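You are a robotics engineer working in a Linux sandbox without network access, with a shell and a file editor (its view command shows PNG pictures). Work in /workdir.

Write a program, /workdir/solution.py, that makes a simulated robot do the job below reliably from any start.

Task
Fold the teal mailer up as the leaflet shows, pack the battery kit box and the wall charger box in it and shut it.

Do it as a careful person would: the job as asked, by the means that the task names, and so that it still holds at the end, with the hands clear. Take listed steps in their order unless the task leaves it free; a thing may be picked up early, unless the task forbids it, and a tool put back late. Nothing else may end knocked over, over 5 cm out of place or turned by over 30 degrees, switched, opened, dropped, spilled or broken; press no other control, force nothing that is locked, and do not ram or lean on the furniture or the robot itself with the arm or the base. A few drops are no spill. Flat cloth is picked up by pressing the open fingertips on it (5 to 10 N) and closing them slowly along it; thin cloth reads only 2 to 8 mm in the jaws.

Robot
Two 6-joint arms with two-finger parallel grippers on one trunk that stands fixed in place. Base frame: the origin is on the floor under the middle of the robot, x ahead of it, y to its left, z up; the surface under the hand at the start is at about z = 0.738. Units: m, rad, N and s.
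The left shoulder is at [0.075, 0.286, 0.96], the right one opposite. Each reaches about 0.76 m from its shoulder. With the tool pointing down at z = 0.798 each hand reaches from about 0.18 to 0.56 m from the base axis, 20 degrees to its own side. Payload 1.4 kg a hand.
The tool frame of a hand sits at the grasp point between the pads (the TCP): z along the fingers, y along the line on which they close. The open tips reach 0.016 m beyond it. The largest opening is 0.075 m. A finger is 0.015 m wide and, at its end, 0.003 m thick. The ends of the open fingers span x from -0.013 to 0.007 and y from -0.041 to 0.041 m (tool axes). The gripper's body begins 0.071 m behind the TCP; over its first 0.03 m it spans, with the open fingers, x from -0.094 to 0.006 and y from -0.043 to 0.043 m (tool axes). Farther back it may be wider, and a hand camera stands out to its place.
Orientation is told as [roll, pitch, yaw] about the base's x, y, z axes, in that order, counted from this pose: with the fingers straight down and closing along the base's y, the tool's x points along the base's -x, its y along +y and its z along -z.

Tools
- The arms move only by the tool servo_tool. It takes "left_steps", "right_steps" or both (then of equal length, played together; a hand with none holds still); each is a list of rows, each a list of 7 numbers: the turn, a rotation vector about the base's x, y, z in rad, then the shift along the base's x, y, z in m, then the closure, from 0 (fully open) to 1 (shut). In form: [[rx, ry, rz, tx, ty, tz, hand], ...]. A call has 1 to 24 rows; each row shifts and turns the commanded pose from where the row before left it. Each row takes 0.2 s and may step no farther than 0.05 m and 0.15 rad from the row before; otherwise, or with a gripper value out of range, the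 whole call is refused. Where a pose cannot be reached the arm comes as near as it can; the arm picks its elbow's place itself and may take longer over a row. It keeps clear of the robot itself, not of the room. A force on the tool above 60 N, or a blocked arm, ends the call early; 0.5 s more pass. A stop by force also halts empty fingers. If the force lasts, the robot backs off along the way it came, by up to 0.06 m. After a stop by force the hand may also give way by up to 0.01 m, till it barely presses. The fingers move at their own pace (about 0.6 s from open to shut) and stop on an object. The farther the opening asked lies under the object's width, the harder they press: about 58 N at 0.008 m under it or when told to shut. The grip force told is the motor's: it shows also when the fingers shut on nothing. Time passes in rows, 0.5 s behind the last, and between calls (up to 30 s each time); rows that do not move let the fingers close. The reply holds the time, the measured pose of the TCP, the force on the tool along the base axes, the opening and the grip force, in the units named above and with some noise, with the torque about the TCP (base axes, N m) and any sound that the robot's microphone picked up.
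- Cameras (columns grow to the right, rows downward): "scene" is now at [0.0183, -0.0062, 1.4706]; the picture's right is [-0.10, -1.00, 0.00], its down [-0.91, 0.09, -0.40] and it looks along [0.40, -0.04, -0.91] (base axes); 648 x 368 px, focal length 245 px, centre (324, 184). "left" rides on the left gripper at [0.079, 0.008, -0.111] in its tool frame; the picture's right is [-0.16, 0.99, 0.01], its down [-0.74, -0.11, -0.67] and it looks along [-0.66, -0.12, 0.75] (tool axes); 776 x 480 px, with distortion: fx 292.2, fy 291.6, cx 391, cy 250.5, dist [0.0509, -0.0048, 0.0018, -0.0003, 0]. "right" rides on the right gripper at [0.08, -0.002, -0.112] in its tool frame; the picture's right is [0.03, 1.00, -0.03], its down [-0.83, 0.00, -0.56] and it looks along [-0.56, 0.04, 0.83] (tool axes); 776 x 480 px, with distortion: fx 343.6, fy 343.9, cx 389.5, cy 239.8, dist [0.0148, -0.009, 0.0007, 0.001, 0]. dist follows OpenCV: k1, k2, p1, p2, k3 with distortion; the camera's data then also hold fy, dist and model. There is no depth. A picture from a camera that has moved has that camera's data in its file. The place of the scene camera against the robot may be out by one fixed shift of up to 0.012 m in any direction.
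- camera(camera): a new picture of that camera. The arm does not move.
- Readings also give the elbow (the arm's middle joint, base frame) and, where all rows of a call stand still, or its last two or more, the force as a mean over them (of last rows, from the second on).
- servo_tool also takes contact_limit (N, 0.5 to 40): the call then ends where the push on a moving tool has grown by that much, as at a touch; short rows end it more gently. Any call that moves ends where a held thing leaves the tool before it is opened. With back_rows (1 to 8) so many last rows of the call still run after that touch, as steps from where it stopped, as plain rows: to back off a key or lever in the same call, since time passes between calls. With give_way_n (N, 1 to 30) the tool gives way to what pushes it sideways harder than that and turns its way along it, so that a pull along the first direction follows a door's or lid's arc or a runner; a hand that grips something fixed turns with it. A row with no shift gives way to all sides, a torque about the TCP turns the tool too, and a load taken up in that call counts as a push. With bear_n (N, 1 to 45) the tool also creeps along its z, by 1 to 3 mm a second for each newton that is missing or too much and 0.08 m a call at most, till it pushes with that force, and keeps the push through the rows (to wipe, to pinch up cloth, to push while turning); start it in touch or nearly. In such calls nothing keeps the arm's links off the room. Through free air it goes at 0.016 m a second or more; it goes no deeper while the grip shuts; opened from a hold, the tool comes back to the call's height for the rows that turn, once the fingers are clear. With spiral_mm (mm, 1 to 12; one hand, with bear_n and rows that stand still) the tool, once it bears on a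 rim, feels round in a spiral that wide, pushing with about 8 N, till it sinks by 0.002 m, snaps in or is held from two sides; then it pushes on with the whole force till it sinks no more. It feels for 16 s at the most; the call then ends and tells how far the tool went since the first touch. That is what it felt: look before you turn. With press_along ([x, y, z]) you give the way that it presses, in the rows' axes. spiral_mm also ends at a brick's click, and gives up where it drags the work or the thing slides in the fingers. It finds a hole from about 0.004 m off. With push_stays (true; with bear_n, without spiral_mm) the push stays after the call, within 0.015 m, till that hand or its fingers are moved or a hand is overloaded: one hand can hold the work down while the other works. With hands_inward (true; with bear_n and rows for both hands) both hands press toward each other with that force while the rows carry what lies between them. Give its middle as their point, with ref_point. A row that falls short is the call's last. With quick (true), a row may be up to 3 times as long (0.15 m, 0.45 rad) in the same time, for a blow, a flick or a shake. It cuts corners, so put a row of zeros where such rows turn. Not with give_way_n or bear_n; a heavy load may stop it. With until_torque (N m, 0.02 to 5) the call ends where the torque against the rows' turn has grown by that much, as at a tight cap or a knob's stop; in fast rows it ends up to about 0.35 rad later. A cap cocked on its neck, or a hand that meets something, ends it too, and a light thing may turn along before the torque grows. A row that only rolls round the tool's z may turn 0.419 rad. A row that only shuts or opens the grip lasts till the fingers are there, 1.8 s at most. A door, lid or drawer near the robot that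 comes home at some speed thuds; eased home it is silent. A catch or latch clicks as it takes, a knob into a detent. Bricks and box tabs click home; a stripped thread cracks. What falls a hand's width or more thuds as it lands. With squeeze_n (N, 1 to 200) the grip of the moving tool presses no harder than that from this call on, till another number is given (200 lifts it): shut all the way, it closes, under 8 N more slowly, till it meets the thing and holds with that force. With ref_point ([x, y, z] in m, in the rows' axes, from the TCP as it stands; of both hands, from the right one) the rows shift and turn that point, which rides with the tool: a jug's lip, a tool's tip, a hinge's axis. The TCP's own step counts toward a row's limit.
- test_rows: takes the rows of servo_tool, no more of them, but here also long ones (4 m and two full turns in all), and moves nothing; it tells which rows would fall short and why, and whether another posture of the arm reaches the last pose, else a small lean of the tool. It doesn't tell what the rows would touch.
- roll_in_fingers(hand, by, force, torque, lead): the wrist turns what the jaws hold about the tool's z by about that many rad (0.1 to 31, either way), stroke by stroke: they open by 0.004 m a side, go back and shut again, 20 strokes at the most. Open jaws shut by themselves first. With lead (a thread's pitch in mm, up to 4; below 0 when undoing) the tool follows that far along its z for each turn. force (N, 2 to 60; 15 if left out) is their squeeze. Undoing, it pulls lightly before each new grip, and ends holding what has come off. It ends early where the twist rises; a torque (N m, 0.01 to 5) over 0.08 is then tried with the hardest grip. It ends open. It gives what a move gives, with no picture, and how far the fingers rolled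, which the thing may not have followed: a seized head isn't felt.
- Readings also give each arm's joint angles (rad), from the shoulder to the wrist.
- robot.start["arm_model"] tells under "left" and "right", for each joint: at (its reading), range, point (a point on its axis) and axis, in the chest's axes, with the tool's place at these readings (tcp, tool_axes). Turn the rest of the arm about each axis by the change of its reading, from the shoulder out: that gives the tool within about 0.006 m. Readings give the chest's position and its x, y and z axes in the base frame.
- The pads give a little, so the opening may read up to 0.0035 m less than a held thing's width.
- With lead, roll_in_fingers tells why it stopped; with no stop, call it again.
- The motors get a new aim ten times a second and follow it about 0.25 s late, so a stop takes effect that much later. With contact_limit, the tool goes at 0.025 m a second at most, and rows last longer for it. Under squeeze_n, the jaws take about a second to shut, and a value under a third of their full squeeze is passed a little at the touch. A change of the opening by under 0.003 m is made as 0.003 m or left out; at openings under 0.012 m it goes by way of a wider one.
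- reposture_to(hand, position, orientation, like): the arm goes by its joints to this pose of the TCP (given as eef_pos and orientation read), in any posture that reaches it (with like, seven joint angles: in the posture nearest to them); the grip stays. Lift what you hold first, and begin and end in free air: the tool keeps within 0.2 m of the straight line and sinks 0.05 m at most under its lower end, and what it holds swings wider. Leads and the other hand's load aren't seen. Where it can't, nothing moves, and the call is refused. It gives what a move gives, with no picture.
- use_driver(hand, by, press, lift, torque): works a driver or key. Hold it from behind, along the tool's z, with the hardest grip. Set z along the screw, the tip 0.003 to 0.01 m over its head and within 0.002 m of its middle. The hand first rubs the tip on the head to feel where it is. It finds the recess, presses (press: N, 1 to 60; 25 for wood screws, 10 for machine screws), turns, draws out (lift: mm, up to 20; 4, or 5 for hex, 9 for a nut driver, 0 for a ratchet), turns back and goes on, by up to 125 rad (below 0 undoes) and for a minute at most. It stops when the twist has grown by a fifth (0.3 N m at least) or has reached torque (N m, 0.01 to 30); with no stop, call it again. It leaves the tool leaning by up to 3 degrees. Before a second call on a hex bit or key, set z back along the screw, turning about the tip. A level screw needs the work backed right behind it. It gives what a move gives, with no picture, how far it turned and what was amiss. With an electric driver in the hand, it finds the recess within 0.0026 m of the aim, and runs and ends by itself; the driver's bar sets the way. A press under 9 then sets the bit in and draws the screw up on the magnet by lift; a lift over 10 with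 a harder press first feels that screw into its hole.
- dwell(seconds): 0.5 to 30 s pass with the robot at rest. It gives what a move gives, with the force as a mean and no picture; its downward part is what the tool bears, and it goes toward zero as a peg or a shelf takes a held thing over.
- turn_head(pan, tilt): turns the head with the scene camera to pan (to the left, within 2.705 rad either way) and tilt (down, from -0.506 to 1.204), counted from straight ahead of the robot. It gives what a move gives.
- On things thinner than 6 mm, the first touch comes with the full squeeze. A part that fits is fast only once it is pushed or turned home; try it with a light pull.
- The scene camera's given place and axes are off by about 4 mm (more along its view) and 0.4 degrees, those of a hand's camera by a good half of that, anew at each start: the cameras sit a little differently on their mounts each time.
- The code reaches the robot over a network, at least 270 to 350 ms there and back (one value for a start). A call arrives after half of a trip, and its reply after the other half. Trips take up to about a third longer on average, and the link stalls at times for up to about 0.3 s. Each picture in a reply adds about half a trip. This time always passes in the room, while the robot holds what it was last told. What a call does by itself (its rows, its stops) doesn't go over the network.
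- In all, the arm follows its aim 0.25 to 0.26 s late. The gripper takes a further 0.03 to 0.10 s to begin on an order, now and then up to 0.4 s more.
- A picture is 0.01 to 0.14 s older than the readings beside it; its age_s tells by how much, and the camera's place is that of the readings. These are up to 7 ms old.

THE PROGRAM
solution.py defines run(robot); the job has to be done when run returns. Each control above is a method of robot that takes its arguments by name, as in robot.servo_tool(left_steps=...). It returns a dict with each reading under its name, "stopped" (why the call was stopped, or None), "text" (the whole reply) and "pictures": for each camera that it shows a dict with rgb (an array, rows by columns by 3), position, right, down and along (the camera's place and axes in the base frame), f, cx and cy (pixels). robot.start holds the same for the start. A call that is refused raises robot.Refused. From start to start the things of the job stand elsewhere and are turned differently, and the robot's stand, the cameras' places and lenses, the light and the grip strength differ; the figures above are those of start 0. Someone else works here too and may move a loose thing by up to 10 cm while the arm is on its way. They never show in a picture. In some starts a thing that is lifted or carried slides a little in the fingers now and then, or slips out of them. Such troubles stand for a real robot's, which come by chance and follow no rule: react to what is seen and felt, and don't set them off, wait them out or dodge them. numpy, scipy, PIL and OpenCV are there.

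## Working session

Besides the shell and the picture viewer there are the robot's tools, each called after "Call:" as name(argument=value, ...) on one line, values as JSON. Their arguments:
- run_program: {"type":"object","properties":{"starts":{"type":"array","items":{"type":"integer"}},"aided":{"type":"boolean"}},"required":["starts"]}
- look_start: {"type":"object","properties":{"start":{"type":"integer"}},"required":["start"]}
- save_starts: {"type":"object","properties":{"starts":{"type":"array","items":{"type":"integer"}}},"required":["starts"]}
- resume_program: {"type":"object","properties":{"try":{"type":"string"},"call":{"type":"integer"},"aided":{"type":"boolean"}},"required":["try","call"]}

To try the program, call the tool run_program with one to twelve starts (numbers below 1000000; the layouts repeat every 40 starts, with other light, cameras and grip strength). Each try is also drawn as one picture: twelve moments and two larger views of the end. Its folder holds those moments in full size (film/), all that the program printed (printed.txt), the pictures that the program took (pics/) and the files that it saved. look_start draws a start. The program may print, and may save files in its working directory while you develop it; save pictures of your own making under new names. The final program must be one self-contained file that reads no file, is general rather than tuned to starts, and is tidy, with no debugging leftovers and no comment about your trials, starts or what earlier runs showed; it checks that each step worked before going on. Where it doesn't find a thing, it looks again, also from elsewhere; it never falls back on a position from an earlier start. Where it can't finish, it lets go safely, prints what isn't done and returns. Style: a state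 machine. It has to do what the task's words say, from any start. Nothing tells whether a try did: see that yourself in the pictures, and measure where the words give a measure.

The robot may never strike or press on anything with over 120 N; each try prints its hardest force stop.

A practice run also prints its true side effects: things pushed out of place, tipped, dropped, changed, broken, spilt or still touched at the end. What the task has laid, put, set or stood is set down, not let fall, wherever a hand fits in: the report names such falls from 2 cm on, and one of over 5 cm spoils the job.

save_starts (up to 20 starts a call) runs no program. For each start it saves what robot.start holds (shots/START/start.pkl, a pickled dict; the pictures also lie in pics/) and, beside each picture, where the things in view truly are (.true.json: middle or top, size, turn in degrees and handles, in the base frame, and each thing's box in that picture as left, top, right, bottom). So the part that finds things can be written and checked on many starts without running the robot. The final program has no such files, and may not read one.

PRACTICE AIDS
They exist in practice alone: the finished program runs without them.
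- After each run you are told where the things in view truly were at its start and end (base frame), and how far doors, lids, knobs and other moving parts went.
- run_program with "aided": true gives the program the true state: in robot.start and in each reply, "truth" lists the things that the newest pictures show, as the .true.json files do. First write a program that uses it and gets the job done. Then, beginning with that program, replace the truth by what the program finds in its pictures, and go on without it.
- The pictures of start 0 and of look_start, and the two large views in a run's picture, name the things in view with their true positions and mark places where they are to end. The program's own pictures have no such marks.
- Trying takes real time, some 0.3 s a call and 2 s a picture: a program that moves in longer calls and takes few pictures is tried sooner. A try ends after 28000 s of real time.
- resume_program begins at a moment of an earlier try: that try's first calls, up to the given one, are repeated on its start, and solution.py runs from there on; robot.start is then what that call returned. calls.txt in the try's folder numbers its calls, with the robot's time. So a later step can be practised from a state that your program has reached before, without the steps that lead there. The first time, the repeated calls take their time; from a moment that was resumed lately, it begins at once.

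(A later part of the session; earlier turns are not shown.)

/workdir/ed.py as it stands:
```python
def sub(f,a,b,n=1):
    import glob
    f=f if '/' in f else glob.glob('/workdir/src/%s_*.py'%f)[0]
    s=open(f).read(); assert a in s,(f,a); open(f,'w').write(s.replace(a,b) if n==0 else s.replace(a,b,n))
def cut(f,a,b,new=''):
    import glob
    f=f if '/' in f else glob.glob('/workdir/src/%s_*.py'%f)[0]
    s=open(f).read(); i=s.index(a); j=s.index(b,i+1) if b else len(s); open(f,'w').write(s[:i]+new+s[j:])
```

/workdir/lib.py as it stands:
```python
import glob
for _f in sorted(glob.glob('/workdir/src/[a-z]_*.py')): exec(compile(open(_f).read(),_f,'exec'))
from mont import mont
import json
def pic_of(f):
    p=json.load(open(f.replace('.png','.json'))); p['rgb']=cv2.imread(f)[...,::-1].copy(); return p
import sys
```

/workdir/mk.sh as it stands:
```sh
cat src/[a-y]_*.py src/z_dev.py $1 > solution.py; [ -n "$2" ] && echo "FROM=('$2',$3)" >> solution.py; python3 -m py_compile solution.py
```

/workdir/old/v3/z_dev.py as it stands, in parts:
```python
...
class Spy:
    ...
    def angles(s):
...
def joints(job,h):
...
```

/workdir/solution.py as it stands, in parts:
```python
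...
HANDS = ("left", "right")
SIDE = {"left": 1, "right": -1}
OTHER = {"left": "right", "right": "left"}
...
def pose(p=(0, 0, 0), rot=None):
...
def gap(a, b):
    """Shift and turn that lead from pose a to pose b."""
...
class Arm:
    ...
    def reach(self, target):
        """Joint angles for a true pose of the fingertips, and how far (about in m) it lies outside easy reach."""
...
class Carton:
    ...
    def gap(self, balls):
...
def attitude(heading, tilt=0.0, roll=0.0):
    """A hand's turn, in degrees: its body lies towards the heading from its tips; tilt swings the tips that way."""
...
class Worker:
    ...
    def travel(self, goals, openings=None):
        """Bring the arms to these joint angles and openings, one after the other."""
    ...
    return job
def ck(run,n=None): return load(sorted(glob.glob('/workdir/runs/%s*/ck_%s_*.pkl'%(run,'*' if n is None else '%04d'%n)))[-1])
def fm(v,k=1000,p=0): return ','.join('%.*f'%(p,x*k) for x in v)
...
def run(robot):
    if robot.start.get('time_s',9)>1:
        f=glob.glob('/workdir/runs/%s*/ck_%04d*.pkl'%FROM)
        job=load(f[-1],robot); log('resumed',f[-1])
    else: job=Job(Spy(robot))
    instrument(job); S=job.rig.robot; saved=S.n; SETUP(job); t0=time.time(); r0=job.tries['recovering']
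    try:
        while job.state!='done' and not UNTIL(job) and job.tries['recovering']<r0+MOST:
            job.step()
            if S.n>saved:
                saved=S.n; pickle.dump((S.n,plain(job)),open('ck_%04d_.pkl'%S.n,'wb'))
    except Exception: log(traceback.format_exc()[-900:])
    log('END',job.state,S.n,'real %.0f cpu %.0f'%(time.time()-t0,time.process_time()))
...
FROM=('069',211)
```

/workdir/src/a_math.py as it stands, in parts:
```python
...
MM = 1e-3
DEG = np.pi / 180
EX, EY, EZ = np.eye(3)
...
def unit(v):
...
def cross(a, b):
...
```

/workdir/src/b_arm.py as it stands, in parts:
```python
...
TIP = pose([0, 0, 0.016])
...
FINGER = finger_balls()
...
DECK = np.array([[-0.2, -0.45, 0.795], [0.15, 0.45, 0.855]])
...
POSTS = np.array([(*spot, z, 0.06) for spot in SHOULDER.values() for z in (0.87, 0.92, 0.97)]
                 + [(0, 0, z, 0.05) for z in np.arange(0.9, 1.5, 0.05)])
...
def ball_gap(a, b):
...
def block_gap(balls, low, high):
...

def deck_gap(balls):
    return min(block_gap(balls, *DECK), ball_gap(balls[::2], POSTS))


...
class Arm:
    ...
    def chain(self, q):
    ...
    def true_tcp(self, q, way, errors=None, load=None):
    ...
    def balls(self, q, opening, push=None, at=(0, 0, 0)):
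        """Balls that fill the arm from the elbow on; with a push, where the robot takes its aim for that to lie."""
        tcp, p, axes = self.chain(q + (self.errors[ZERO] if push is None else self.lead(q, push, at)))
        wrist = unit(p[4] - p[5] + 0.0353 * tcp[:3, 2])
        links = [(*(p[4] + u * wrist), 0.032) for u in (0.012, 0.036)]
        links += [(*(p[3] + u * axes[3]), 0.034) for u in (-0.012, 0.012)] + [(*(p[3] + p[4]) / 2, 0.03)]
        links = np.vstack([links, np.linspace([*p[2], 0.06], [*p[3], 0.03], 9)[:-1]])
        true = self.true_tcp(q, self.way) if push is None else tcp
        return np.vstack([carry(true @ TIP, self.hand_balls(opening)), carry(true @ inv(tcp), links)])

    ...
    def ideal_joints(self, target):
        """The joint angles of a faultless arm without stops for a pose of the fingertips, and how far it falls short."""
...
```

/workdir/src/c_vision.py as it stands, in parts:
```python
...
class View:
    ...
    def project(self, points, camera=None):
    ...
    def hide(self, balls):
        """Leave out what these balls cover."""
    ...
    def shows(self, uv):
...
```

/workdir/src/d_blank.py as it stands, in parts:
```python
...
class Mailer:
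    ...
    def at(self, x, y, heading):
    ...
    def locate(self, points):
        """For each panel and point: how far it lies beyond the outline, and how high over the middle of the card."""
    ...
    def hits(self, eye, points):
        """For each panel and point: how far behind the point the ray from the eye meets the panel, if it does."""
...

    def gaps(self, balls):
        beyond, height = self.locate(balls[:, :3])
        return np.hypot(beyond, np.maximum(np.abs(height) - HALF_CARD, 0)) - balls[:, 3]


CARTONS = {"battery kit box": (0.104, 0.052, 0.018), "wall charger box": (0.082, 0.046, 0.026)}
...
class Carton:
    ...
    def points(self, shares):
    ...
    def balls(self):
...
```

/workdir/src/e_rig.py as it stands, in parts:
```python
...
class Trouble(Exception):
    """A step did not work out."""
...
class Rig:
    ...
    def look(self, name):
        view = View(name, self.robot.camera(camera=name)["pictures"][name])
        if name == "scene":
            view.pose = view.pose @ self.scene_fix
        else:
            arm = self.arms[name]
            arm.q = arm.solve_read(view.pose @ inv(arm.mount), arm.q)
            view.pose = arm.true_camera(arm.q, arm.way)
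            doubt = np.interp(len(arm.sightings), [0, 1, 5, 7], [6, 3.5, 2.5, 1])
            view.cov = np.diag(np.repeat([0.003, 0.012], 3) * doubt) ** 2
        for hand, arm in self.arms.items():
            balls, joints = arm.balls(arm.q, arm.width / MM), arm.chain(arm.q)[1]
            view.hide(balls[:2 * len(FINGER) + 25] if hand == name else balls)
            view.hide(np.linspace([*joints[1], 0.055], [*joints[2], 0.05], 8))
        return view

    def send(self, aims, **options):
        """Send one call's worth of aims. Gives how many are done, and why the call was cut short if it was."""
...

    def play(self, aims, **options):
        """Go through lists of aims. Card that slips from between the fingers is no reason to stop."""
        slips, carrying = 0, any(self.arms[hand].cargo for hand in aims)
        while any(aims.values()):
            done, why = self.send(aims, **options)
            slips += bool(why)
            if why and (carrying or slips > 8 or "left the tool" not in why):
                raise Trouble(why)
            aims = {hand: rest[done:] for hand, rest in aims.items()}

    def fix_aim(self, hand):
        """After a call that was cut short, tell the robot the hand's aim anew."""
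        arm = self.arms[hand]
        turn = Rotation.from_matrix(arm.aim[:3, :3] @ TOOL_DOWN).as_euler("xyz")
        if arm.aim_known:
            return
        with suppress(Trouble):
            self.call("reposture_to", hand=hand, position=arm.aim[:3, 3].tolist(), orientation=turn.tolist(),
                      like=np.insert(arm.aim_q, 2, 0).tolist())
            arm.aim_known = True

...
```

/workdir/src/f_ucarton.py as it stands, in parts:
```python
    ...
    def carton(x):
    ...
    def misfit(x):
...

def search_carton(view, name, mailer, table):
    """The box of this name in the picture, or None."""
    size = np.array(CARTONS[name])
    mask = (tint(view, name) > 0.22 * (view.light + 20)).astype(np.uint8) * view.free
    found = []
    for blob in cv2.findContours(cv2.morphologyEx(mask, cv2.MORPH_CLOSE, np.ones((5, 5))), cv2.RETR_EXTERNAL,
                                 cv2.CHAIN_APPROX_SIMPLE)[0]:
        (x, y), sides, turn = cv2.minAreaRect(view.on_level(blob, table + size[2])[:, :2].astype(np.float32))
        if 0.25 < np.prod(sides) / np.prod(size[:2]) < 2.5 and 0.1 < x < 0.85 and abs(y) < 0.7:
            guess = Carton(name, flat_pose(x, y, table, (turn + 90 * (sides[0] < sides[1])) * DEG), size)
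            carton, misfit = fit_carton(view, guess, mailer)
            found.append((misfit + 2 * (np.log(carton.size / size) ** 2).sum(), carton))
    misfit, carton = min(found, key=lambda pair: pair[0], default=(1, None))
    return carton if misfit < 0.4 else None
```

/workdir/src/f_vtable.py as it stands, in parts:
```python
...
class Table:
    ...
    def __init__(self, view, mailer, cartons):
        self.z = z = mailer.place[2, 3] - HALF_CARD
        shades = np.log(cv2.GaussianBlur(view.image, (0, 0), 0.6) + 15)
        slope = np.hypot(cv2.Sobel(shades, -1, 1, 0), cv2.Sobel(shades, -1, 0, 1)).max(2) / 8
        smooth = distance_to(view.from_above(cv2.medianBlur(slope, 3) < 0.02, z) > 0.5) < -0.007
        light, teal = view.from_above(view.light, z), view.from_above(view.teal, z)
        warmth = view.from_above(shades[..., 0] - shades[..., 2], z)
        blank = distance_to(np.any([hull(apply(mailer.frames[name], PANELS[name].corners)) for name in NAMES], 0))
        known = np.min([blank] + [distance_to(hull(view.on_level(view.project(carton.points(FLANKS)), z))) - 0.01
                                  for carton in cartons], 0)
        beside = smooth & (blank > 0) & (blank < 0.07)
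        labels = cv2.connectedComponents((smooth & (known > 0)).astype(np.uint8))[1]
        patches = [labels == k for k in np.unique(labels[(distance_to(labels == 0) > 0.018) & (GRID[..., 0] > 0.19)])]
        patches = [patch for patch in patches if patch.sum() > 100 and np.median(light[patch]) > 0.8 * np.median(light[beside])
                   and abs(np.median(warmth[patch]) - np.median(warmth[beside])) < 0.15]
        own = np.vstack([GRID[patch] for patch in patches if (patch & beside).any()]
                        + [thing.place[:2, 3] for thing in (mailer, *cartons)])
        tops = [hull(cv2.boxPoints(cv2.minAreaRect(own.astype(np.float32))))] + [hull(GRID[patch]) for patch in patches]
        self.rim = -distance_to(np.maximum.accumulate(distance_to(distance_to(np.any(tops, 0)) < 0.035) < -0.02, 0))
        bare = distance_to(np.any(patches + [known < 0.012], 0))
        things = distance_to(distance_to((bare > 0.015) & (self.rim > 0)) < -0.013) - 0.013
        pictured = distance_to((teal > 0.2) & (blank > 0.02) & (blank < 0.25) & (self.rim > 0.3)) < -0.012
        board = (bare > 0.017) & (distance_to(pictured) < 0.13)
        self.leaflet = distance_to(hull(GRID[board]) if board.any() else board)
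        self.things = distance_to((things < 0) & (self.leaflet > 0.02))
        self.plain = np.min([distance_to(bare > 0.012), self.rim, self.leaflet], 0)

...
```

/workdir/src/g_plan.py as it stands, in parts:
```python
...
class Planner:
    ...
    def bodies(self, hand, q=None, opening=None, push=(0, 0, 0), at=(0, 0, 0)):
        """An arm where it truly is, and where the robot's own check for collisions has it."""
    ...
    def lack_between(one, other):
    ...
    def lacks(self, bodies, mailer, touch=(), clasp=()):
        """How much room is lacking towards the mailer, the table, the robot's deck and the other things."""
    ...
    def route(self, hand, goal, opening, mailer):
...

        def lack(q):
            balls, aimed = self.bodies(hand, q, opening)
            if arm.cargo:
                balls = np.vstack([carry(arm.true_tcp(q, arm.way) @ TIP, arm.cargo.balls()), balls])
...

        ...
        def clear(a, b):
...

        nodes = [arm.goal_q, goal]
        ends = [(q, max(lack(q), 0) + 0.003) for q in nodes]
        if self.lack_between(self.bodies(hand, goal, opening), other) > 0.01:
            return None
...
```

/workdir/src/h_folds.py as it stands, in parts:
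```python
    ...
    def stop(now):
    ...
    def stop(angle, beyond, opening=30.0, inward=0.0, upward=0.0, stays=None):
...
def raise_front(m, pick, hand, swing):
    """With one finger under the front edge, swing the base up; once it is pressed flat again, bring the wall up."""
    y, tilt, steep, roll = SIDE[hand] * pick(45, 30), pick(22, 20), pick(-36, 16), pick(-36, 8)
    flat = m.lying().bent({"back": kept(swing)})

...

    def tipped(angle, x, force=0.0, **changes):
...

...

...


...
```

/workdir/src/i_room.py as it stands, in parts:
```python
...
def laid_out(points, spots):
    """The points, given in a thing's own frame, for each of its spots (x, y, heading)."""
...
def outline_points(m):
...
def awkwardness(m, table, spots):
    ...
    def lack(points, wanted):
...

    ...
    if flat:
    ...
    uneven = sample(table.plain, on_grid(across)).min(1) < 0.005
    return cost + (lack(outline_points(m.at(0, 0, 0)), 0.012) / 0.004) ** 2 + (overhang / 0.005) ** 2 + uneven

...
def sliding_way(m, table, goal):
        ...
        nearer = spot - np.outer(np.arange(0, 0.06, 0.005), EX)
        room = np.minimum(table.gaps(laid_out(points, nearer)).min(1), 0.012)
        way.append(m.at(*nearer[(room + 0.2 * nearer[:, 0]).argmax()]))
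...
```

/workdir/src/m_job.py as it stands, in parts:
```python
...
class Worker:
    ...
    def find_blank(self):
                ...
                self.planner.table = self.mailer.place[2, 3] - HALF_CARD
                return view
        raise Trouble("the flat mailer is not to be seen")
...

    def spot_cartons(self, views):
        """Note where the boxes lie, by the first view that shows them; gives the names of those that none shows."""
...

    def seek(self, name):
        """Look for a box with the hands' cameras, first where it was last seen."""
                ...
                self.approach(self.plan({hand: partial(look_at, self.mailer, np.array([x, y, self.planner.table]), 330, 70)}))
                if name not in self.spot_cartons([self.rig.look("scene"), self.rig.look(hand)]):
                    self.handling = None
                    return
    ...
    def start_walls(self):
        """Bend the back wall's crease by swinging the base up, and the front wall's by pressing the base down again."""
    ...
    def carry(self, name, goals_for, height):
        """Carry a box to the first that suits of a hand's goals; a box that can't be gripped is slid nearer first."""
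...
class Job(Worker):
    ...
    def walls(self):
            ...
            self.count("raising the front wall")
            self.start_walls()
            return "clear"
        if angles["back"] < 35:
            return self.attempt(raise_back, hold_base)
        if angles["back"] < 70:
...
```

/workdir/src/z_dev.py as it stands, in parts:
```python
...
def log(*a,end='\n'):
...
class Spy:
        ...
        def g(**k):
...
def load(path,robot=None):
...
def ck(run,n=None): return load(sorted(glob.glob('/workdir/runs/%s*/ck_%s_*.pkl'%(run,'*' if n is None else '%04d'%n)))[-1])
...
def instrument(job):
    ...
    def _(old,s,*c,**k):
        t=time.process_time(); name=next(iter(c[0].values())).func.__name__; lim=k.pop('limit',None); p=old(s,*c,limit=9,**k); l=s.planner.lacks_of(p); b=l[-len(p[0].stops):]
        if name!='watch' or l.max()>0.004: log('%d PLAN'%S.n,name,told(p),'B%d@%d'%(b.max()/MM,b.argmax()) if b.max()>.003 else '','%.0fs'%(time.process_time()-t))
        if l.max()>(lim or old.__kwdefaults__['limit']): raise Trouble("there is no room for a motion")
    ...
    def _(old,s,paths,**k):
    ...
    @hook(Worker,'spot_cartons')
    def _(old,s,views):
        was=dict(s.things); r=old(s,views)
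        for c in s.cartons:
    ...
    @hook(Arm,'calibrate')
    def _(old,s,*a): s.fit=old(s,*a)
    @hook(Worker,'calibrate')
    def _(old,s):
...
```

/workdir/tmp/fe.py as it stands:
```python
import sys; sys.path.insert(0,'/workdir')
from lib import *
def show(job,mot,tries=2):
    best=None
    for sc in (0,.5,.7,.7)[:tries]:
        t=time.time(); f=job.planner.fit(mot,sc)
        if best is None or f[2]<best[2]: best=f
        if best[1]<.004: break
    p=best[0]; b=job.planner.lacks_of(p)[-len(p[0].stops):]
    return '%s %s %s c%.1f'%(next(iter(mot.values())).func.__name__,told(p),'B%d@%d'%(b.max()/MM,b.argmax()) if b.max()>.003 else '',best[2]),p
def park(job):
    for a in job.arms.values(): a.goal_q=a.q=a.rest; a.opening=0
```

```bash
cd /workdir && python3 - <<'E'
from ed import *
cut('e','    def play(','    def fix_aim','''    def play(self, aims, **options):
        """Go through lists of aims. Card that slips from the fingers, or a row a little short, is no reason to stop."""
        hitches, carrying = 0, any(self.arms[hand].cargo for hand in aims)
        while any(aims.values()):
            done, why = self.send(aims, **options)
            if why:
                hitches += 1
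                short = re.search(r"short by ([\\d.]+) m", why)
                done += bool(short)
                if hitches > 8 or not (float(short[1]) < 0.035 if short else "left the tool" in why and not carrying):
                    raise Trouble(why)
            aims = {hand: rest[done:] for hand, rest in aims.items()}

''')
sub('i',"lack(outline_points(m.at(0, 0, 0)), 0.012) / 0.004","lack(outline_points(m.at(0, 0, 0)), table.margin) / 0.004")
sub('i',"laid_out(points, nearer)).min(1), 0.012)","laid_out(points, nearer)).min(1), table.margin)")
sub('src/f_vtable.py',"        self.z = z =","        self.margin = 0.012\n        self.z = z =")
sub('m','''            self.start_walls()
''','''            self.start_walls()
            # A lid that has not come up was caught under the leaflet's edge.
            self.table.margin += 0.012 * (self.mailer.angles["back"] < 16)
''')
E
echo 'MOST=2' > exp/f0.py; sh mk.sh exp/f0.py
```

```text
(no output)
```

Call:
run_program(starts=[2,28], aided=true)

```text
start 2: the program ran to its end; ended at 319 s after 170 calls; force stops 0; side effects: post box front is still touched; picture: runs/072_start2/film.png
truly, at the start (base frame, m): teal mailer middle [0.398, 0.146, 0.751], turned -84.0 degrees; battery kit box middle [0.638, -0.102, 0.758], turned -115.0 degrees; teal mailer inside top [0.402, 0.147, 0.752], turned -84.0 degrees; wall charger box middle [0.327, -0.211, 0.763], turned 118.0 degrees; teal mailer front wall middle [0.298, 0.136, 0.751], turned to 0.0 degrees (shut 90.0, open 0.0); teal mailer left front ear middle [0.285, 0.27, 0.751], turned to -0.0 degrees (shut 90.0, open 0.0); teal mailer left outer wall middle [0.383, 0.288, 0.751], turned to 0.0 degrees (shut 90.0, open 0.0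); teal mailer back wall middle [0.499, 0.156, 0.751], turned to -0.0 degrees (shut 90.0, open 0.0); teal mailer left wall top middle [0.38, 0.326, 0.751], turned to 0.0 degrees (shut 90.0, open 0.0); teal mailer left back ear middle [0.483, 0.291, 0.751], turned to 0.0 degrees (shut 90.0, open 0.0); teal mailer right front ear middle [0.313, 0.002, 0.751], turned to -0.0 degrees (shut 90.0, open 0.0); teal mailer left inner wall middle [0.376, 0.363, 0.751], turned to 0.0 degrees (shut 90.0, open 0.0); teal mailer right outer wall middle [0.413, 0.004, 0.751], turned to 0.0 degrees (shut 90.0, open 0.0); teal mailer right wall top middle [0.417, -0.034, 0.751], turned to 0.0 degrees (shut 90.0, open 0.0); teal mailer right back ear middle [0.511, 0.022, 0.751], turned to 0.0 degrees (shut 90.0, open 0.0); teal mailer lid middle [0.598, 0.167, 0.751], turned to -0.0 degrees (shut 90.0, open 0.0)
truly, at the end (base frame, m): teal mailer middle [0.454, 0.023, 0.903], turned -101.0 degrees; battery kit box middle [0.378, -0.477, 0.758], turned 179.0 degrees; teal mailer inside top [0.456, 0.022, 0.9], turned -101.0 degrees; wall charger box middle [0.392, -0.376, 0.763], turned 0.0 degrees; teal mailer front wall middle [0.428, 0.032, 0.999], turned to 22.1 degrees (shut 90.0, open 0.0); teal mailer right front ear middle [0.402, -0.101, 1.002], turned to 0.0 degrees (shut 90.0, open 0.0); teal mailer left front ear middle [0.454, 0.164, 0.992], turned to -0.3 degrees (shut 90.0, open 0.0); teal mailer right outer wall middle [0.425, -0.117, 0.908], turned to -1.2 degrees (shut 90.0, open 0.0); teal mailer left inner wall middle [0.494, 0.237, 0.895], turned to 0.0 degrees (shut 90.0, open 0.0); teal mailer left wall top middle [0.488, 0.2, 0.896], turned to 0.1 degrees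 (shut 90.0, open 0.0); teal mailer right wall top middle [0.417, -0.154, 0.909], turned to 0.1 degrees (shut 90.0, open 0.0); teal mailer left outer wall middle [0.481, 0.163, 0.898], turned to -0.6 degrees (shut 90.0, open 0.0); teal mailer right inner wall middle [0.41, -0.191, 0.91], turned to 0.0 degrees (shut 90.0, open 0.0); teal mailer back wall middle [0.509, 0.009, 0.826], turned to 40.3 degrees (shut 90.0, open 0.0); teal mailer left back ear middle [0.533, 0.142, 0.822], turned to 0.1 degrees (shut 90.0, open 0.0); teal mailer right lid wing middle [0.576, -0.131, 0.794], turned to 0.2 degrees (shut 90.0, open 0.0)
truly, parts that move: teal mailer front wall turns from 90 (shut) to 0 (open) degrees: 0 at the start, 0 to 23 on the way, 22.1 at the end; teal mailer left front ear turns from 90 (shut) to 0 (open) degrees: -0 at the start, -0.3 to -0 on the way, -0.3 at the end; teal mailer left outer wall turns from 90 (shut) to 0 (open) degrees: 0 at the start, -0.6 to 3.5 on the way, -0.6 at the end; teal mailer back wall turns from 90 (shut) to 0 (open) degrees: -0 at the start, -0 to 45.8 on the way, 40.3 at the end; teal mailer left wall top turns from 90 (shut) to 0 (open) degrees: 0 at the start, 0 to 0.1 on the way, 0.1 at the end; teal mailer left back ear turns from 90 (shut) to 0 (open) degrees: 0 at the start, 0 to 0.1 on the way, 0.1 at the end; teal mailer right front ear turns from 90 (shut) to 0 (open) degrees: -0 at the start, -0 to -0 on the way, 0 at the end; teal mailer left inner wall turns from 90 (shut) to 0 (open) degrees: 0 at the start, 0 to 0 on the way, 0 at the end

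start 28: the program ran to its end; ended at 427 s after 203 calls; force stops 0; side effects: none; picture: runs/072_start28/film.png
truly, at the start (base frame, m): teal mailer middle [0.489, 0.113, 0.745], turned -153.0 degrees; battery kit box middle [0.333, -0.204, 0.753], turned -94.0 degrees; teal mailer inside top [0.49, 0.109, 0.746], turned -153.0 degrees; wall charger box middle [0.483, -0.238, 0.757], turned -58.0 degrees; lens ring middle [0.389, -0.516, 0.759], turned -148.0 degrees; lens ring middle [0.428, -0.491, 0.759], turned -148.0 degrees; loudspeaker middle [0.414, -0.561, 0.76], turned -148.0 degrees; sim reader middle [0.457, -0.533, 0.76], turned -148.0 degrees; camera module middle [0.477, -0.46, 0.761], turned -148.0 degrees; charging coil middle [0.438, -0.627, 0.758], turned -148.0 degrees; parts carrier middle [0.482, -0.532, 0.751], turned -148.0 degrees; vibration motor middle [0.503, -0.505, 0.76], turned -148.0 degrees; camera module middle [0.516, -0.436, 0.761], turned -148.0 degrees; phone battery pack middle [0.499, -0.589, 0.761], turned -148.0 degrees; earpiece middle [0.543, -0.479, 0.76], turned -148.0 degrees; yellow cloth middle [0.542, 0.537, 0.762], its own corners [[0.627, 0.538, 0.749], [0.568, 0.484, 0.746], [0.455, 0.528, 0.744], [0.52, 0.654, 0.746]], 29% lying open
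truly, at the end (base frame, m): teal mailer middle [0.476, 0.138, 0.756], turned -87.0 degrees; battery kit box middle [0.389, -0.394, 0.755], turned 120.0 degrees; teal mailer inside top [0.48, 0.139, 0.756], turned -87.0 degrees; wall charger box middle [0.307, -0.293, 0.757], turned -59.0 degrees; teal mailer right front ear middle [0.384, -0.001, 0.772], turned to -0.1 degrees (shut 90.0, open 0.0); teal mailer left front ear middle [0.371, 0.268, 0.772], turned to 0.1 degrees (shut 90.0, open 0.0); teal mailer right outer wall middle [0.483, -0.004, 0.756], turned to 0.1 degrees (shut 90.0, open 0.0); teal mailer right wall top middle [0.485, -0.042, 0.756], turned to -0.0 degrees (shut 90.0, open 0.0); teal mailer left outer wall middle [0.469, 0.281, 0.756], turned to 0.0 degrees (shut 90.0, open 0.0); teal mailer right inner wall middle [0.486, -0.08, 0.756], turned to -0.1 degrees (shut 90.0, open 0.0); teal mailer left wall top middle [0.467, 0.319, 0.756], turned to -0.0 degrees (shut 90.0, open 0.0); teal mailer left inner wall middle [0.465, 0.356, 0.756], turned to -0.0 degrees (shut 90.0, open 0.0); teal mailer front wall middle [0.377, 0.134, 0.772], turned to 0.6 degrees (shut 90.0, open 0.0); teal mailer right back ear middle [0.581, 0.008, 0.745], turned to -0.0 degrees (shut 90.0, open 0.0); teal mailer left back ear middle [0.568, 0.278, 0.745], turned to 0.1 degrees (shut 90.0, open 0.0); teal mailer back wall middle [0.576, 0.143, 0.745], turned to 9.6 degrees (shut 90.0, open 0.0)
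truly, parts that move: teal mailer right front ear turns from 90 (shut) to 0 (open) degrees: -0 at the start, -0.1 to -0 on the way, -0.1 at the end; teal mailer front wall turns from 90 (shut) to 0 (open) degrees: 0 at the start, 0 to 7.9 on the way, 0.6 at the end; teal mailer right outer wall turns from 90 (shut) to 0 (open) degrees: 0 at the start, 0 to 3.1 on the way, 0.1 at the end; teal mailer right wall top turns from 90 (shut) to 0 (open) degrees: 0 at the start, 0 to 0.1 on the way, -0 at the end; teal mailer right inner wall turns from 90 (shut) to 0 (open) degrees: 0 at the start, -0.1 to 0 on the way, -0.1 at the end; teal mailer right back ear turns from 90 (shut) to 0 (open) degrees: 0 at the start, 0 to 0.1 on the way, -0 at the end; teal mailer back wall turns from 90 (shut) to 0 (open) degrees: -0 at the start, -0 to 28.4 on the way, 9.6 at the end; teal mailer left front ear turns from 90 (shut) to 0 (open) degrees: -0 at the start, -0 to 0.1 on the way, 0.1 at the end
```

```bash
cd /workdir && cat runs/072_start2/log.txt runs/072_start28/log.txt
```

```text
  box b 645,-108 -115 
  box w 337,-216 118 
cal [0.3 0.3 0.2 0.4 0.2 0.3 0.4 0.4] [0.4 0.5 0.5 1.  0.5 0.3 0.6 0.2]
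39 PLAN shift_carton r[15]  0s
42 PLAN shift_carton r[15]  0s
61 PLAN look_at r[70,20,330,20]  0s
65 PLAN slide_carton r[133,30]  0s
68 PLAN slide_carton r[133,30]  0s
73 PLAN look_at r[70,20,330,20]  0s
  box b 546,-139 -115 was 540,-138 -115
77 PLAN shift_carton r[15]  0s
80 PLAN shift_carton r[15]  0s
100 PLAN look_at r[63,18,325,20]  0s
104 PLAN drag l[0,135,40,15,0] r[0,135,40,15,0]  0s
 119 saw 0.97 @399,103/4.6  0s
119 PLAN tip_base l[10,0] r[94,56,35,23]  1s
 139 saw 0.96  tilt7.3 B=7 1s
142 PLAN raise_front r[61,24,-23,-34] l[9,24,87,33,-3]  1s
   [148] right hand out of reach, approached as far as the arm can: row 11 (row 11: the arm would meet the other arm; s
   [149] right hand out of reach, approached as far as the arm can: row 1 (row 1: the arm would meet the other arm; sho
In state walls: right hand out of reach, approached as far as the arm can: row 1 (row 1: the arm would meet the other arm; short by 0.037 m and 0.087 rad)
 153 saw 0.89 @407,103/5.2 tilt24.3 B=25 0s
 160 saw 0.28 @635,53/-8.8 tilt18.3 F=1(22) B=12(43) lI=68(0) 3s
In state recover: the mailer does not look as it should
 164 saw 0.29 @639,59/-7.7 tilt18.3 B=12(40) lid=-3(9) rW=130(0) 3s
 170 saw 0.32 @628,42/-9.9 tilt25.0 F=-7(22) B=20(40) lid=0(8) 2s
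In state recover: the mailer does not look as it should
END recover 170 real 306 cpu 29
  box b 325,-213 -94 
  box w 475,-249 -58 
cal [0.4 0.5 0.3 0.3 0.3 0.5 0.5 0.2] [0.4 0.3 0.5 0.4 0.4 0.5 0.3 0.2]
39 PLAN shift_carton r[15]  0s
42 PLAN shift_carton r[15]  0s
60 PLAN look_at r[70,20,330,20]  0s
64 PLAN shift_carton r[15]  0s
In state clear: the wall charger box has been moved
 71 saw 0.96   0s
  box w 400,-241 -54 was 475,-249 -58
 77 saw 0.91   0s
77 PLAN look_at r[70,20,330,20]  0s
  box b 381,-403 120 was 379,-409 118
81 PLAN shift_carton r[15]  0s
84 PLAN shift_carton r[15]  0s
101 PLAN look_at r[70,20,330,20]  0s
105 PLAN drag l[-3,133,65,-2,-8] r[0,135,40,15,0]  0s
 122 saw 0.96 @399,120/1.0  0s
  box b 344,-402 -86 was 381,-404 120
cal [0.6 0.8 0.3 0.2 0.5 0.5 0.5 0.4 0.4 0.3 0.3 0.4 0.6 0.4 0.4 0.3] [0.8 0.3 0.4 0.6 0.5 0.7 0.2 0.4 0.3 0.5 0.4 0.5 0.3 0.7 0.4 0.5]
158 PLAN tip_base l[9,-4] r[97,45,38,24]  2s
 179 saw 0.95 @403,122/-0.9 tilt6.4 B=7 0s
  box b 381,-408 116 was 344,-402 -86
182 PLAN raise_front r[45,22,-36,-36] l[10,31,90,35,0]  1s
   [184] right hand out of reach, approached as far as the arm can: row 5 (row 5: the arm would meet the other arm; sho
   [190] right hand out of reach, approached as far as the arm can: row 9 (row 9: the arm would meet the other arm; sho
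   [191] right hand out of reach, approached as far as the arm can: row 1 (row 1: the arm would meet the other arm; sho
   [192] right hand out of reach, approached as far as the arm can: row 1 (row 1: the arm would meet the other arm; sho
In state walls: right hand out of reach, approached as far as the arm can: row 1 (row 1: the arm would meet the other arm; short by 0.043 m and 0.017 rad)
 196 saw 0.87 @412,121/-0.8 tilt29.0 B=29 1s
  box w 515,573 29 was 300,-304 -55
 203 saw 0.94 @467,129/2.5 tilt9.8 F=1 B=11 2s
  box w 303,-300 -47 was 515,573 29
END clear 203 real 366 cpu 35
```

```bash
cd /workdir && cat > exp/f2.py <<'E'
def SETUP(job):
    R=job.rig.robot.r; rng=np.random.default_rng(1); out=[]
    for still in HANDS:
      mover=OTHER[still]; A=job.arms[still]; B=job.arms[mover]; s=SIDE[still]
      for p,att in (((.5,.12,.83),(90,-10,5)),((.42,.05,.85),(45,25,-20))):
        job.travel({h:a.rest for h,a in job.arms.items()})
        job.travel({still:A.reach(pose((p[0],s*p[1],p[2]),attitude(-s*-att[0]*-1,att[1],-s*att[2])))[0]})
        for k in range(60):
            T=pose((rng.uniform(.2,.5),-s*.3,rng.uniform(.9,1.05)),attitude(s*rng.uniform(0,110),rng.uniform(-20,45),s*rng.uniform(-40,50)))
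            if B.reach(T)[1]>0: continue
            sh,tu=gap(B.aim,T); rows=[np.r_[tu,sh,1].tolist()]+[[0,0,0,0,s*.025,0,1]]*23
            t=R.test_rows(**{mover+'_steps':rows})['text']
            out.append((still,A.aim_q,A.q,T,t))
    pickle.dump(out,open('probe.pkl','wb'))
UNTIL=lambda job:True
E
sh mk.sh exp/f2.py 072_start2/ 139; sed -i "s#FROM=('072_start2/'#FROM=('072_start2/.'#" solution.py; python3 - <<'E'
from ed import *
sub('z',"glob.glob('/workdir/runs/%s*/ck_%04d*.pkl'%FROM)","glob.glob('/workdir/runs/%s/ck_%04d*.pkl'%FROM) or glob.glob('/workdir/runs/%s*/ck_%04d*.pkl'%FROM)")
sub('z',"'/workdir/runs/%s*/ck_%s_*.pkl'%(run,","'/workdir/runs/%s/ck_%s_*.pkl'%(run+'*'*(len(run)==3),")
E
sh mk.sh exp/f2.py 072_start2 139
```

```text
(no output)
```

Call:
resume_program(try="072_start2", call=139)

```text
start 2: the program ran to its end; ended at 349 s after 119 calls; force stops 0; side effects: none; picture: runs/073_start2/film.png
truly, at the start (base frame, m): teal mailer middle [0.398, 0.146, 0.751], turned -84.0 degrees; battery kit box middle [0.638, -0.102, 0.758], turned -115.0 degrees; teal mailer inside top [0.402, 0.147, 0.752], turned -84.0 degrees; wall charger box middle [0.327, -0.211, 0.763], turned 118.0 degrees; teal mailer front wall middle [0.298, 0.136, 0.751], turned to 0.0 degrees (shut 90.0, open 0.0); teal mailer left front ear middle [0.285, 0.27, 0.751], turned to -0.0 degrees (shut 90.0, open 0.0); teal mailer left outer wall middle [0.383, 0.288, 0.751], turned to 0.0 degrees (shut 90.0, open 0.0); teal mailer back wall middle [0.499, 0.156, 0.751], turned to -0.0 degrees (shut 90.0, open 0.0); teal mailer left wall top middle [0.38, 0.326, 0.751], turned to 0.0 degrees (shut 90.0, open 0.0); teal mailer left back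 ear middle [0.483, 0.291, 0.751], turned to 0.0 degrees (shut 90.0, open 0.0); teal mailer right front ear middle [0.313, 0.002, 0.751], turned to -0.0 degrees (shut 90.0, open 0.0); teal mailer left inner wall middle [0.376, 0.363, 0.751], turned to 0.0 degrees (shut 90.0, open 0.0); teal mailer right outer wall middle [0.413, 0.004, 0.751], turned to 0.0 degrees (shut 90.0, open 0.0); teal mailer right wall top middle [0.417, -0.034, 0.751], turned to 0.0 degrees (shut 90.0, open 0.0); teal mailer right back ear middle [0.511, 0.022, 0.751], turned to 0.0 degrees (shut 90.0, open 0.0); teal mailer lid middle [0.598, 0.167, 0.751], turned to -0.0 degrees (shut 90.0, open 0.0)
truly, at the end (base frame, m): teal mailer middle [0.391, 0.109, 0.759], turned -86.0 degrees; battery kit box middle [0.378, -0.477, 0.758], turned 179.0 degrees; teal mailer inside top [0.396, 0.109, 0.76], turned -86.0 degrees; wall charger box middle [0.392, -0.376, 0.763], turned 0.0 degrees; teal mailer right outer wall middle [0.402, -0.034, 0.759], turned to 1.0 degrees (shut 90.0, open 0.0); teal mailer right wall top middle [0.405, -0.071, 0.76], turned to 0.1 degrees (shut 90.0, open 0.0); teal mailer right inner wall middle [0.408, -0.109, 0.761], turned to 0.0 degrees (shut 90.0, open 0.0); teal mailer right front ear middle [0.303, -0.033, 0.771], turned to 0.0 degrees (shut 90.0, open 0.0); teal mailer right back ear middle [0.5, -0.018, 0.751], turned to 0.1 degrees (shut 90.0, open 0.0); teal mailer front wall middle [0.292, 0.102, 0.771], turned to 1.2 degrees (shut 90.0, open 0.0); teal mailer back wall middle [0.492, 0.116, 0.751], turned to 6.8 degrees (shut 90.0, open 0.0); teal mailer right lid wing middle [0.601, 0.001, 0.751], turned to 0.1 degrees (shut 90.0, open 0.0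); yellow cloth middle [0.294, 0.633, 0.768], its own corners [[0.373, 0.662, 0.755], [0.336, 0.591, 0.752], [0.214, 0.595, 0.75], [0.233, 0.735, 0.752]], 29% lying open; teal mailer lid middle [0.591, 0.124, 0.751], turned to 0.0 degrees (shut 90.0, open 0.0); teal mailer left inner wall middle [0.376, 0.327, 0.761], turned to -0.0 degrees (shut 90.0, open 0.0); teal mailer left wall top middle [0.378, 0.289, 0.76], turned to 0.1 degrees (shut 90.0, open 0.0)
truly, parts that move: teal mailer front wall turns from 90 (shut) to 0 (open) degrees: 0 at the start, 0 to 8.1 on the way, 1.2 at the end; teal mailer left front ear turns from 90 (shut) to 0 (open) degrees: -0 at the start, -0 to -0 on the way, 0 at the end; teal mailer left outer wall turns from 90 (shut) to 0 (open) degrees: 0 at the start, 0 to 1.6 on the way, 1 at the end; teal mailer back wall turns from 90 (shut) to 0 (open) degrees: -0 at the start, -0 to 16.7 on the way, 6.8 at the end; teal mailer left wall top turns from 90 (shut) to 0 (open) degrees: 0 at the start, 0 to 0.1 on the way, 0.1 at the end; teal mailer left back ear turns from 90 (shut) to 0 (open) degrees: 0 at the start, 0 to 0 on the way, 0 at the end; teal mailer right front ear turns from 90 (shut) to 0 (open) degrees: -0 at the start, -0 to -0 on the way, 0 at the end; teal mailer left inner wall turns from 90 (shut) to 0 (open) degrees: 0 at the start, 0 to 0 on the way, -0 at the end
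```

```bash
cd /workdir && cat runs/073_start2/log.txt; python3 -c "
import pickle
o=pickle.load(open('runs/073_start2/probe.pkl','rb')); print(len(o))
for x in o[:3]: print(x[-1][:700]); print()"
```

```text
resumed /workdir/runs/072_start2/ck_0139_.pkl
END clear 148 real 0 cpu 2
110
right hand would fall short: row 14, 15, 16, 17, 18, 19, 20, 21, 22, 23, 24 (row 14: the arm would meet the other arm; short by 0.005 m and 0.0 rad; no clear posture reaches the last pose from here)

right hand would fall short: row 11, 12, 13, 14, 15, 16, 17, 18, 19, 20, 21, 22, 23, 24 (row 11: the arm would meet the other arm; short by 0.013 m and 0.0 rad; no clear posture reaches the last pose from here)

right hand would fall short: row 12, 13, 14, 15, 16, 17, 18, 19, 20, 21, 22, 23, 24 (row 12: the arm would meet the other arm; short by 0.022 m and 0.0 rad; no clear posture reaches the last pose from here)
```

```bash
cd /workdir && cat > tmp/t2.py <<'E'
from fe import *
job=ck('072_start2',139); o=pickle.load(open('../runs/073_start2/probe.pkl','rb'))
G=['fing']*(2*len(FINGER))+['palm']*25+['body']*5+['bump']+['stalk']*9+['cam']+['wrist']*2+['w4']*3+['fore%d'%i for i in range(8)]
res=[];D=[]
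for still,aq,q,T,t in o:
    r=re.search(r'\(row (\d+): the arm would meet the other arm; short by ([\d.]+)',t)
    if not r or int(r[1])<2: continue
    d=(int(r[1])-1)*.025-float(r[2]); A=job.arms[still]; B=job.arms[OTHER[still]]
    P=pose([0,SIDE[still]*d,0])@T; qb=B.ideal_joints(P@TIP)[0]
    a=A.balls(aq,0,(0,0,0)); b=B.balls(qb,0,(0,0,0)); g=cdist(a[:,:3],b[:,:3])-a[:,3:]-b[:,3]; i,j=np.unravel_index(g.argmin(),g.shape)
    res.append((tuple(sorted((G[i],G[j]))),round(g.min()*1000))); D.append((A,aq,B,qb))
if __name__=='__main__':
  for k in sorted({r[0] for r in res}): print(k,sorted(r[1] for r in res if r[0]==k))
E
cd tmp; python3 t2.py
```

```text
('body', 'cam') [-10]
('body', 'fing') [7]
('body', 'wrist') [-3]
('cam', 'wrist') [2]
('fing', 'fore0') [5, 31, 40]
('fing', 'fore2') [10, 23]
('fing', 'fore4') [-17, 15]
('fing', 'fore5') [-5]
('fing', 'fore6') [8]
('fing', 'palm') [-13, -12]
('fing', 'w4') [5, 6, 12]
('fing', 'wrist') [-1, 1, 4, 4, 5, 6, 6, 6, 14]
('fore0', 'palm') [22]
('fore0', 'wrist') [12, 19, 31]
('fore1', 'palm') [0, 25, 29]
('fore1', 'wrist') [49]
('fore2', 'palm') [15, 17, 25, 26, 32]
('fore3', 'palm') [4, 14]
('fore3', 'wrist') [-14]
('fore4', 'palm') [-9, 18]
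('fore4', 'wrist') [12]
('fore5', 'palm') [-19, 2, 5, 7]
('fore5', 'wrist') [-14, -12, -12, -10, -10, 2]
('fore6', 'palm') [-13, -11]
('fore6', 'wrist') [0, 0, 0, 7]
('palm', 'palm') [-15]
('palm', 'w4') [3, 9, 12]
('palm', 'wrist') [-14, -9, -6, -4, -3, -3, 0, 1, 2, 3, 5, 5, 5]
('stalk', 'wrist') [-3, -1]
('w4', 'wrist') [2, 2, 3, 3, 6, 8, 9, 9, 9, 10, 11, 12, 13, 14]
('wrist', 'wrist') [-5, 1, 3, 7, 10]
```

```bash
cd /workdir && cat > tmp/t3.py <<'E'
from t2 import *
from scipy.optimize import differential_evolution
pre=[]
for A,aq,B,qb in D:
    pre.append([(X.balls(q,0,(0,0,0))[:-8][np.r_[0:2*len(FINGER):3,-46:0]],*X.chain(q)[1:]) for X,q in ((A,aq),(B,qb))])
def full(h,p,ax,x):
    d=unit(p[3]-p[2]); n=cross(ax[2],d); n*=np.sign(n[2])
    return np.vstack([h,np.linspace([*p[2]+x[0]*n+x[1]*d,x[2]],[*p[3]+x[3]*n,x[4]],9)[:-1],np.linspace([*p[1],x[5]],[*p[2],x[6]],5)[2:]])
def gaps(x): return np.array([ball_gap(full(*a,x),full(*b,x)) for a,b in pre])*1000
r=differential_evolution(lambda x:np.log1p(((gaps(x)-3)/8)**2).sum(),[(0,.08),(-.03,.06),(.03,.08),(-.02,.02),(.005,.04),(.03,.07),(.03,.08)],maxiter=25,popsize=8,seed=0,polish=False)
print(np.round(r.x*1000)); g=gaps(r.x); print(sorted(round(v) for v,k in zip(g,res) if 'fore' in str(k)))
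h,p,ax=pre[0][0]; print(cross(ax[2],unit(p[3]-p[2]))); h,p,ax=pre[0][1]; print(cross(ax[2],unit(p[3]-p[2])))
E
cd tmp; time python3 t3.py
```

```text
[41. 22. 78.  8.  5. 37. 40.]
[-24, -10, -9, -8, -7, -7, -7, -6, -5, -3, -2, -2, -2, -1, -1, 0, 1, 1, 1, 1, 2, 3, 3, 3, 4, 4, 5, 5, 6, 6, 7, 7, 7, 8, 8, 8, 9, 10, 10, 11, 12, 13, 13, 14]
[ 0. -0. -1.]
[ 0.1  0.2 -1. ]
real	0m16.200s
user	0m16.298s
sys	0m0.028s
```

```bash
cd /workdir && python3 - <<'E'
from ed import *
sub('b','''        links = np.vstack([links, np.linspace([*p[2], 0.06], [*p[3], 0.03], 9)[:-1]])
''','''        along = unit(p[3] - p[2])
        elbow = p[2] + 0.022 * along + 0.042 * cross(along, axes[2])
        links = np.vstack([links, np.linspace([*elbow, 0.075], [*p[3], 0.025], 9)[:-1],
                           np.linspace([*p[1], 0.045], [*p[2], 0.045], 6)])
''')
sub('b','"""Balls that fill the arm from the elbow on;','"""Balls that fill the arm;')
sub('g','-54:0]','-60:0]')
sub('b','''def deck_gap(balls):
    return min(block_gap(balls, *DECK), ball_gap(balls[::2], POSTS))''','''def deck_gap(balls):
    """How far an arm is from the robot's trunk, from the wrist on."""
    return min(block_gap(balls[:-14], *DECK), ball_gap(balls[:-14:2], POSTS))''')
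cut('e','            balls, joints = arm.balls','        return view','''            balls = arm.balls(arm.q, arm.width / MM)
            view.hide(np.vstack([balls[:2 * len(FINGER) + 25], balls[-6:]]) if hand == name else balls)
''')
sub('d','''    def gaps(self, balls):''','''    def pierced(self, starts, ends):
        """Does any of these straight lines pass through the card?"""
        (a, first), (b, second) = self.locate(starts), self.locate(ends)
        return bool(((a + b == 0) & (first * second < 0)).any())

    def gaps(self, balls):''')
cut('g','        def lack(q):','        nodes = [arm.goal_q','''        def bodies(q):
            balls, aimed = self.bodies(hand, q, opening)
            if arm.cargo:
                balls = np.vstack([carry(arm.true_tcp(q, arm.way) @ TIP, arm.cargo.balls()), balls])
            return balls, aimed

        def lack(bodies):
            return max(self.lacks(bodies, mailer).max(), self.lack_between(bodies, other))

        def span(a, b):
            return np.linalg.norm((a - b) * [0.45, 0.45, 0.4, 0.25, 0.2, 0.1])

        def clear(a, b):
            steps, centres = np.linspace(a, b, 2 + int(span(a, b) / 0.012)), {}
            for k in sorted(range(len(steps)), key=lambda k: -k % 4):
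                there = bodies(steps[k])
                if lack(there) > max(-0.012, *(slack - 0.15 * span(steps[k], end) for end, slack in ends)):
                    return False
                centres[k] = there[0][sure, :3]
            return not any(mailer.pierced(centres[k - 1], centres[k]) for k in range(1, len(steps)))

''')
sub('g','''        ends = [(q, max(lack(q), 0) + 0.003) for q in nodes]
''','''        ends = [(q, max(lack(bodies(q)), 0) + 0.003) for q in nodes]
        sure = np.all([mailer.gaps(bodies(q)[0]).min(0) > 0 for q in nodes], 0)
''')
cut('src/f_ucarton.py','def search_carton','    mask =','''def search_carton(view, name, mailer, table):
    """All that the picture shows in full of what may be the box of this name, each with its misfit."""
    size = np.array(CARTONS[name])
''')
cut('src/f_ucarton.py','            found.append(',None,'''            misfit += 2 * (np.log(carton.size / size) ** 2).sum()
            top = carton.points([(x, y, 1) for x in np.linspace(-0.5, 0.5, 5) for y in (-0.5, 0, 0.5)])
            shown = view.shows(view.project(top)) & (mailer.hits(view.pose[:3, 3], top).min(0) > 0)
            if misfit < 0.4 and shown.mean() > 0.7:
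                found.append((misfit + 1 - shown.mean(), carton))
    return found
''')
cut('m','    def spot_cartons','    def seek','''    def spot_cartons(self, views, within=0.16):
        """Note where the boxes lie, if so near to where they were; gives the names of those that no view shows."""
        missing = []
        for name in CARTONS:
            known = self.things.get(name)
            found = [(misfit, carton) for view in views for misfit, carton in search_carton(view, name, self.mailer, self.planner.table)
                     if not known or np.linalg.norm(gap(known.place, carton.place)[0]) < within]
            if found:
                self.things[name] = min(found, key=lambda pair: pair[0])[1]
            else:
                missing.append(name)
        return missing

''')
sub('m','''self.rig.look(hand)]):
                    self.handling''','''self.rig.look(hand)], 0.6):
                    self.handling''')
sub('z',"def _(old,s,views):\n        was=dict(s.things); r=old(s,views)","def _(old,s,*a):\n        was=dict(s.things); r=old(s,*a)")
sub('z',"if name!='watch' or l.max()>0.004:","if name not in ('watch','look_at','shift_carton') or l.max()>0.004:")
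sub('h','pick(45, 30), pick(22, 20), pick(-36, 16)','pick(50, 35), pick(10, 30), pick(-36, 16)')
E
cat > tmp/t1.py <<'E'
from fe import *
job=ck('065_start2',194); job.things.clear()
for x,y,h in ((.395,.10,4),(.41,.12,0),(.40,.18,0),(.36,.1,30),(.32,.1,46)):
    hand='right'
    park(job); m=job.mailer.at(x,y,h*DEG)
    for sw in (86,78,70,60):
        s,p=show(job,{OTHER[hand]:partial(hold_back_far,m,swing=sw)},1)
        if p[0].lacks.max()<.003: break
    print(x,y,h,sw,s)
    a=job.arms[OTHER[hand]]; a.goal_q=p[0].joints[-1]; a.opening=0; a.push=-28*EZ
    m=m.tipped(7); s,p=show(job,{hand:partial(raise_front,m,swing=sw),OTHER[hand]:partial(flatten_base,m,swing=sw)},2); print('     ',s); a.push=0*EZ
E
cd tmp && time python3 t1.py
```

```text
0.395 0.1 4 78 hold_back_far l[107,75,78,-10,7]  c1.0
      raise_front r[74,24,-21,-36] l[10,30,90,35,0]  c2.0
0.41 0.12 0 78 hold_back_far l[107,76,79,-9,8]  c0.9
      raise_front r[73,30,-26,-41] l[10,30,90,35,0]  c2.3
0.4 0.18 0 86 hold_back_far l[112,87,65,4,17]  c2.7
      raise_front r[63,21,-23,-37] l[9,29,80,35,-1]  c1.4
0.36 0.1 30 86 hold_back_far l[101,75,66,-13,20]  c1.2
      raise_front r[73,22,-22,-34] l[10,30,90,35,0]  c1.7
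0.32 0.1 46 86 hold_back_far l[101,75,66,-12,20]  c1.2
      raise_front r[75,22,-23,-33] l[9,32,109,27,-3]  c1.8
real	0m10.249s
user	0m10.298s
sys	0m0.066s
```

```bash
cd /workdir && sh mk.sh exp/f0.py 072_start2 139
```

```text
(no output)
```

Call:
resume_program(try="072_start2", call=139, aided=true)

```text
start 2: the program ran to its end; ended at 327 s after 27 calls; force stops 0; side effects: post box front is still touched; post box left inner is still touched; picture: runs/074_start2/film.png
truly, at the start (base frame, m): teal mailer middle [0.398, 0.146, 0.751], turned -84.0 degrees; battery kit box middle [0.638, -0.102, 0.758], turned -115.0 degrees; teal mailer inside top [0.402, 0.147, 0.752], turned -84.0 degrees; wall charger box middle [0.327, -0.211, 0.763], turned 118.0 degrees; teal mailer front wall middle [0.298, 0.136, 0.751], turned to 0.0 degrees (shut 90.0, open 0.0); teal mailer left front ear middle [0.285, 0.27, 0.751], turned to -0.0 degrees (shut 90.0, open 0.0); teal mailer left outer wall middle [0.383, 0.288, 0.751], turned to 0.0 degrees (shut 90.0, open 0.0); teal mailer back wall middle [0.499, 0.156, 0.751], turned to -0.0 degrees (shut 90.0, open 0.0); teal mailer left wall top middle [0.38, 0.326, 0.751], turned to 0.0 degrees (shut 90.0, open 0.0); teal mailer left back ear middle [0.483, 0.291, 0.751], turned to 0.0 degrees (shut 90.0, open 0.0); teal mailer right front ear middle [0.313, 0.002, 0.751], turned to -0.0 degrees (shut 90.0, open 0.0); teal mailer left inner wall middle [0.376, 0.363, 0.751], turned to 0.0 degrees (shut 90.0, open 0.0); teal mailer right outer wall middle [0.413, 0.004, 0.751], turned to 0.0 degrees (shut 90.0, open 0.0); teal mailer right wall top middle [0.417, -0.034, 0.751],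 turned to 0.0 degrees (shut 90.0, open 0.0); teal mailer right back ear middle [0.511, 0.022, 0.751], turned to 0.0 degrees (shut 90.0, open 0.0); teal mailer lid middle [0.598, 0.167, 0.751], turned to -0.0 degrees (shut 90.0, open 0.0)
truly, at the end (base frame, m): teal mailer middle [0.47, 0.048, 0.913], turned -104.0 degrees; battery kit box middle [0.378, -0.477, 0.758], turned 179.0 degrees; teal mailer inside top [0.472, 0.049, 0.909], turned -104.0 degrees; wall charger box middle [0.392, -0.376, 0.763], turned 0.0 degrees; teal mailer left inner wall middle [0.451, 0.242, 0.979], turned to -4.4 degrees (shut 90.0, open 0.0); teal mailer front wall middle [0.458, 0.014, 1.007], turned to 0.6 degrees (shut 90.0, open 0.0); teal mailer left wall top middle [0.469, 0.211, 0.971], turned to -5.0 degrees (shut 90.0, open 0.0); teal mailer right front ear middle [0.428, -0.108, 0.958], turned to 0.0 degrees (shut 90.0, open 0.0); teal mailer left outer wall middle [0.483, 0.177, 0.96], turned to -34.1 degrees (shut 90.0, open 0.0); teal mailer left front ear middle [0.486, 0.138, 1.053], turned to -7.2 degrees (shut 90.0, open 0.0); teal mailer right outer wall middle [0.437, -0.082, 0.862], turned to -1.4 degrees (shut 90.0, open 0.0); teal mailer left back ear middle [0.538, 0.191, 0.882], turned to 0.8 degrees (shut 90.0, open 0.0); teal mailer right wall top middle [0.428, -0.116, 0.849], turned to -0.0 degrees (shut 90.0, open 0.0); teal mailer right inner wall middle [0.418, -0.149, 0.836], turned to -0.0 degrees (shut 90.0, open 0.0); teal mailer back wall middle [0.509, 0.069, 0.834], turned to 56.9 degrees (shut 90.0, open 0.0); teal mailer right back ear middle [0.477, -0.054, 0.787], turned to 0.5 degrees (shut 90.0, open 0.0)
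truly, parts that move: teal mailer front wall turns from 90 (shut) to 0 (open) degrees: 0 at the start, -21 to 6.9 on the way, 0.6 at the end; teal mailer left front ear turns from 90 (shut) to 0 (open) degrees: -0 at the start, -18.7 to -0 on the way, -7.2 at the end; teal mailer left outer wall turns from 90 (shut) to 0 (open) degrees: 0 at the start, -40.2 to 3.7 on the way, -34.1 at the end; teal mailer back wall turns from 90 (shut) to 0 (open) degrees: -0 at the start, -0 to 77.7 on the way, 56.9 at the end; teal mailer left wall top turns from 90 (shut) to 0 (open) degrees: 0 at the start, -5.7 to 0.1 on the way, -5 at the end; teal mailer left back ear turns from 90 (shut) to 0 (open) degrees: 0 at the start, -2.9 to 6.2 on the way, 0.8 at the end; teal mailer right front ear turns from 90 (shut) to 0 (open) degrees: -0 at the start, -0 to -0 on the way, 0 at the end; teal mailer left inner wall turns from 90 (shut) to 0 (open) degrees: 0 at the start, -4.6 to 0 on the way, -4.4 at the end
```

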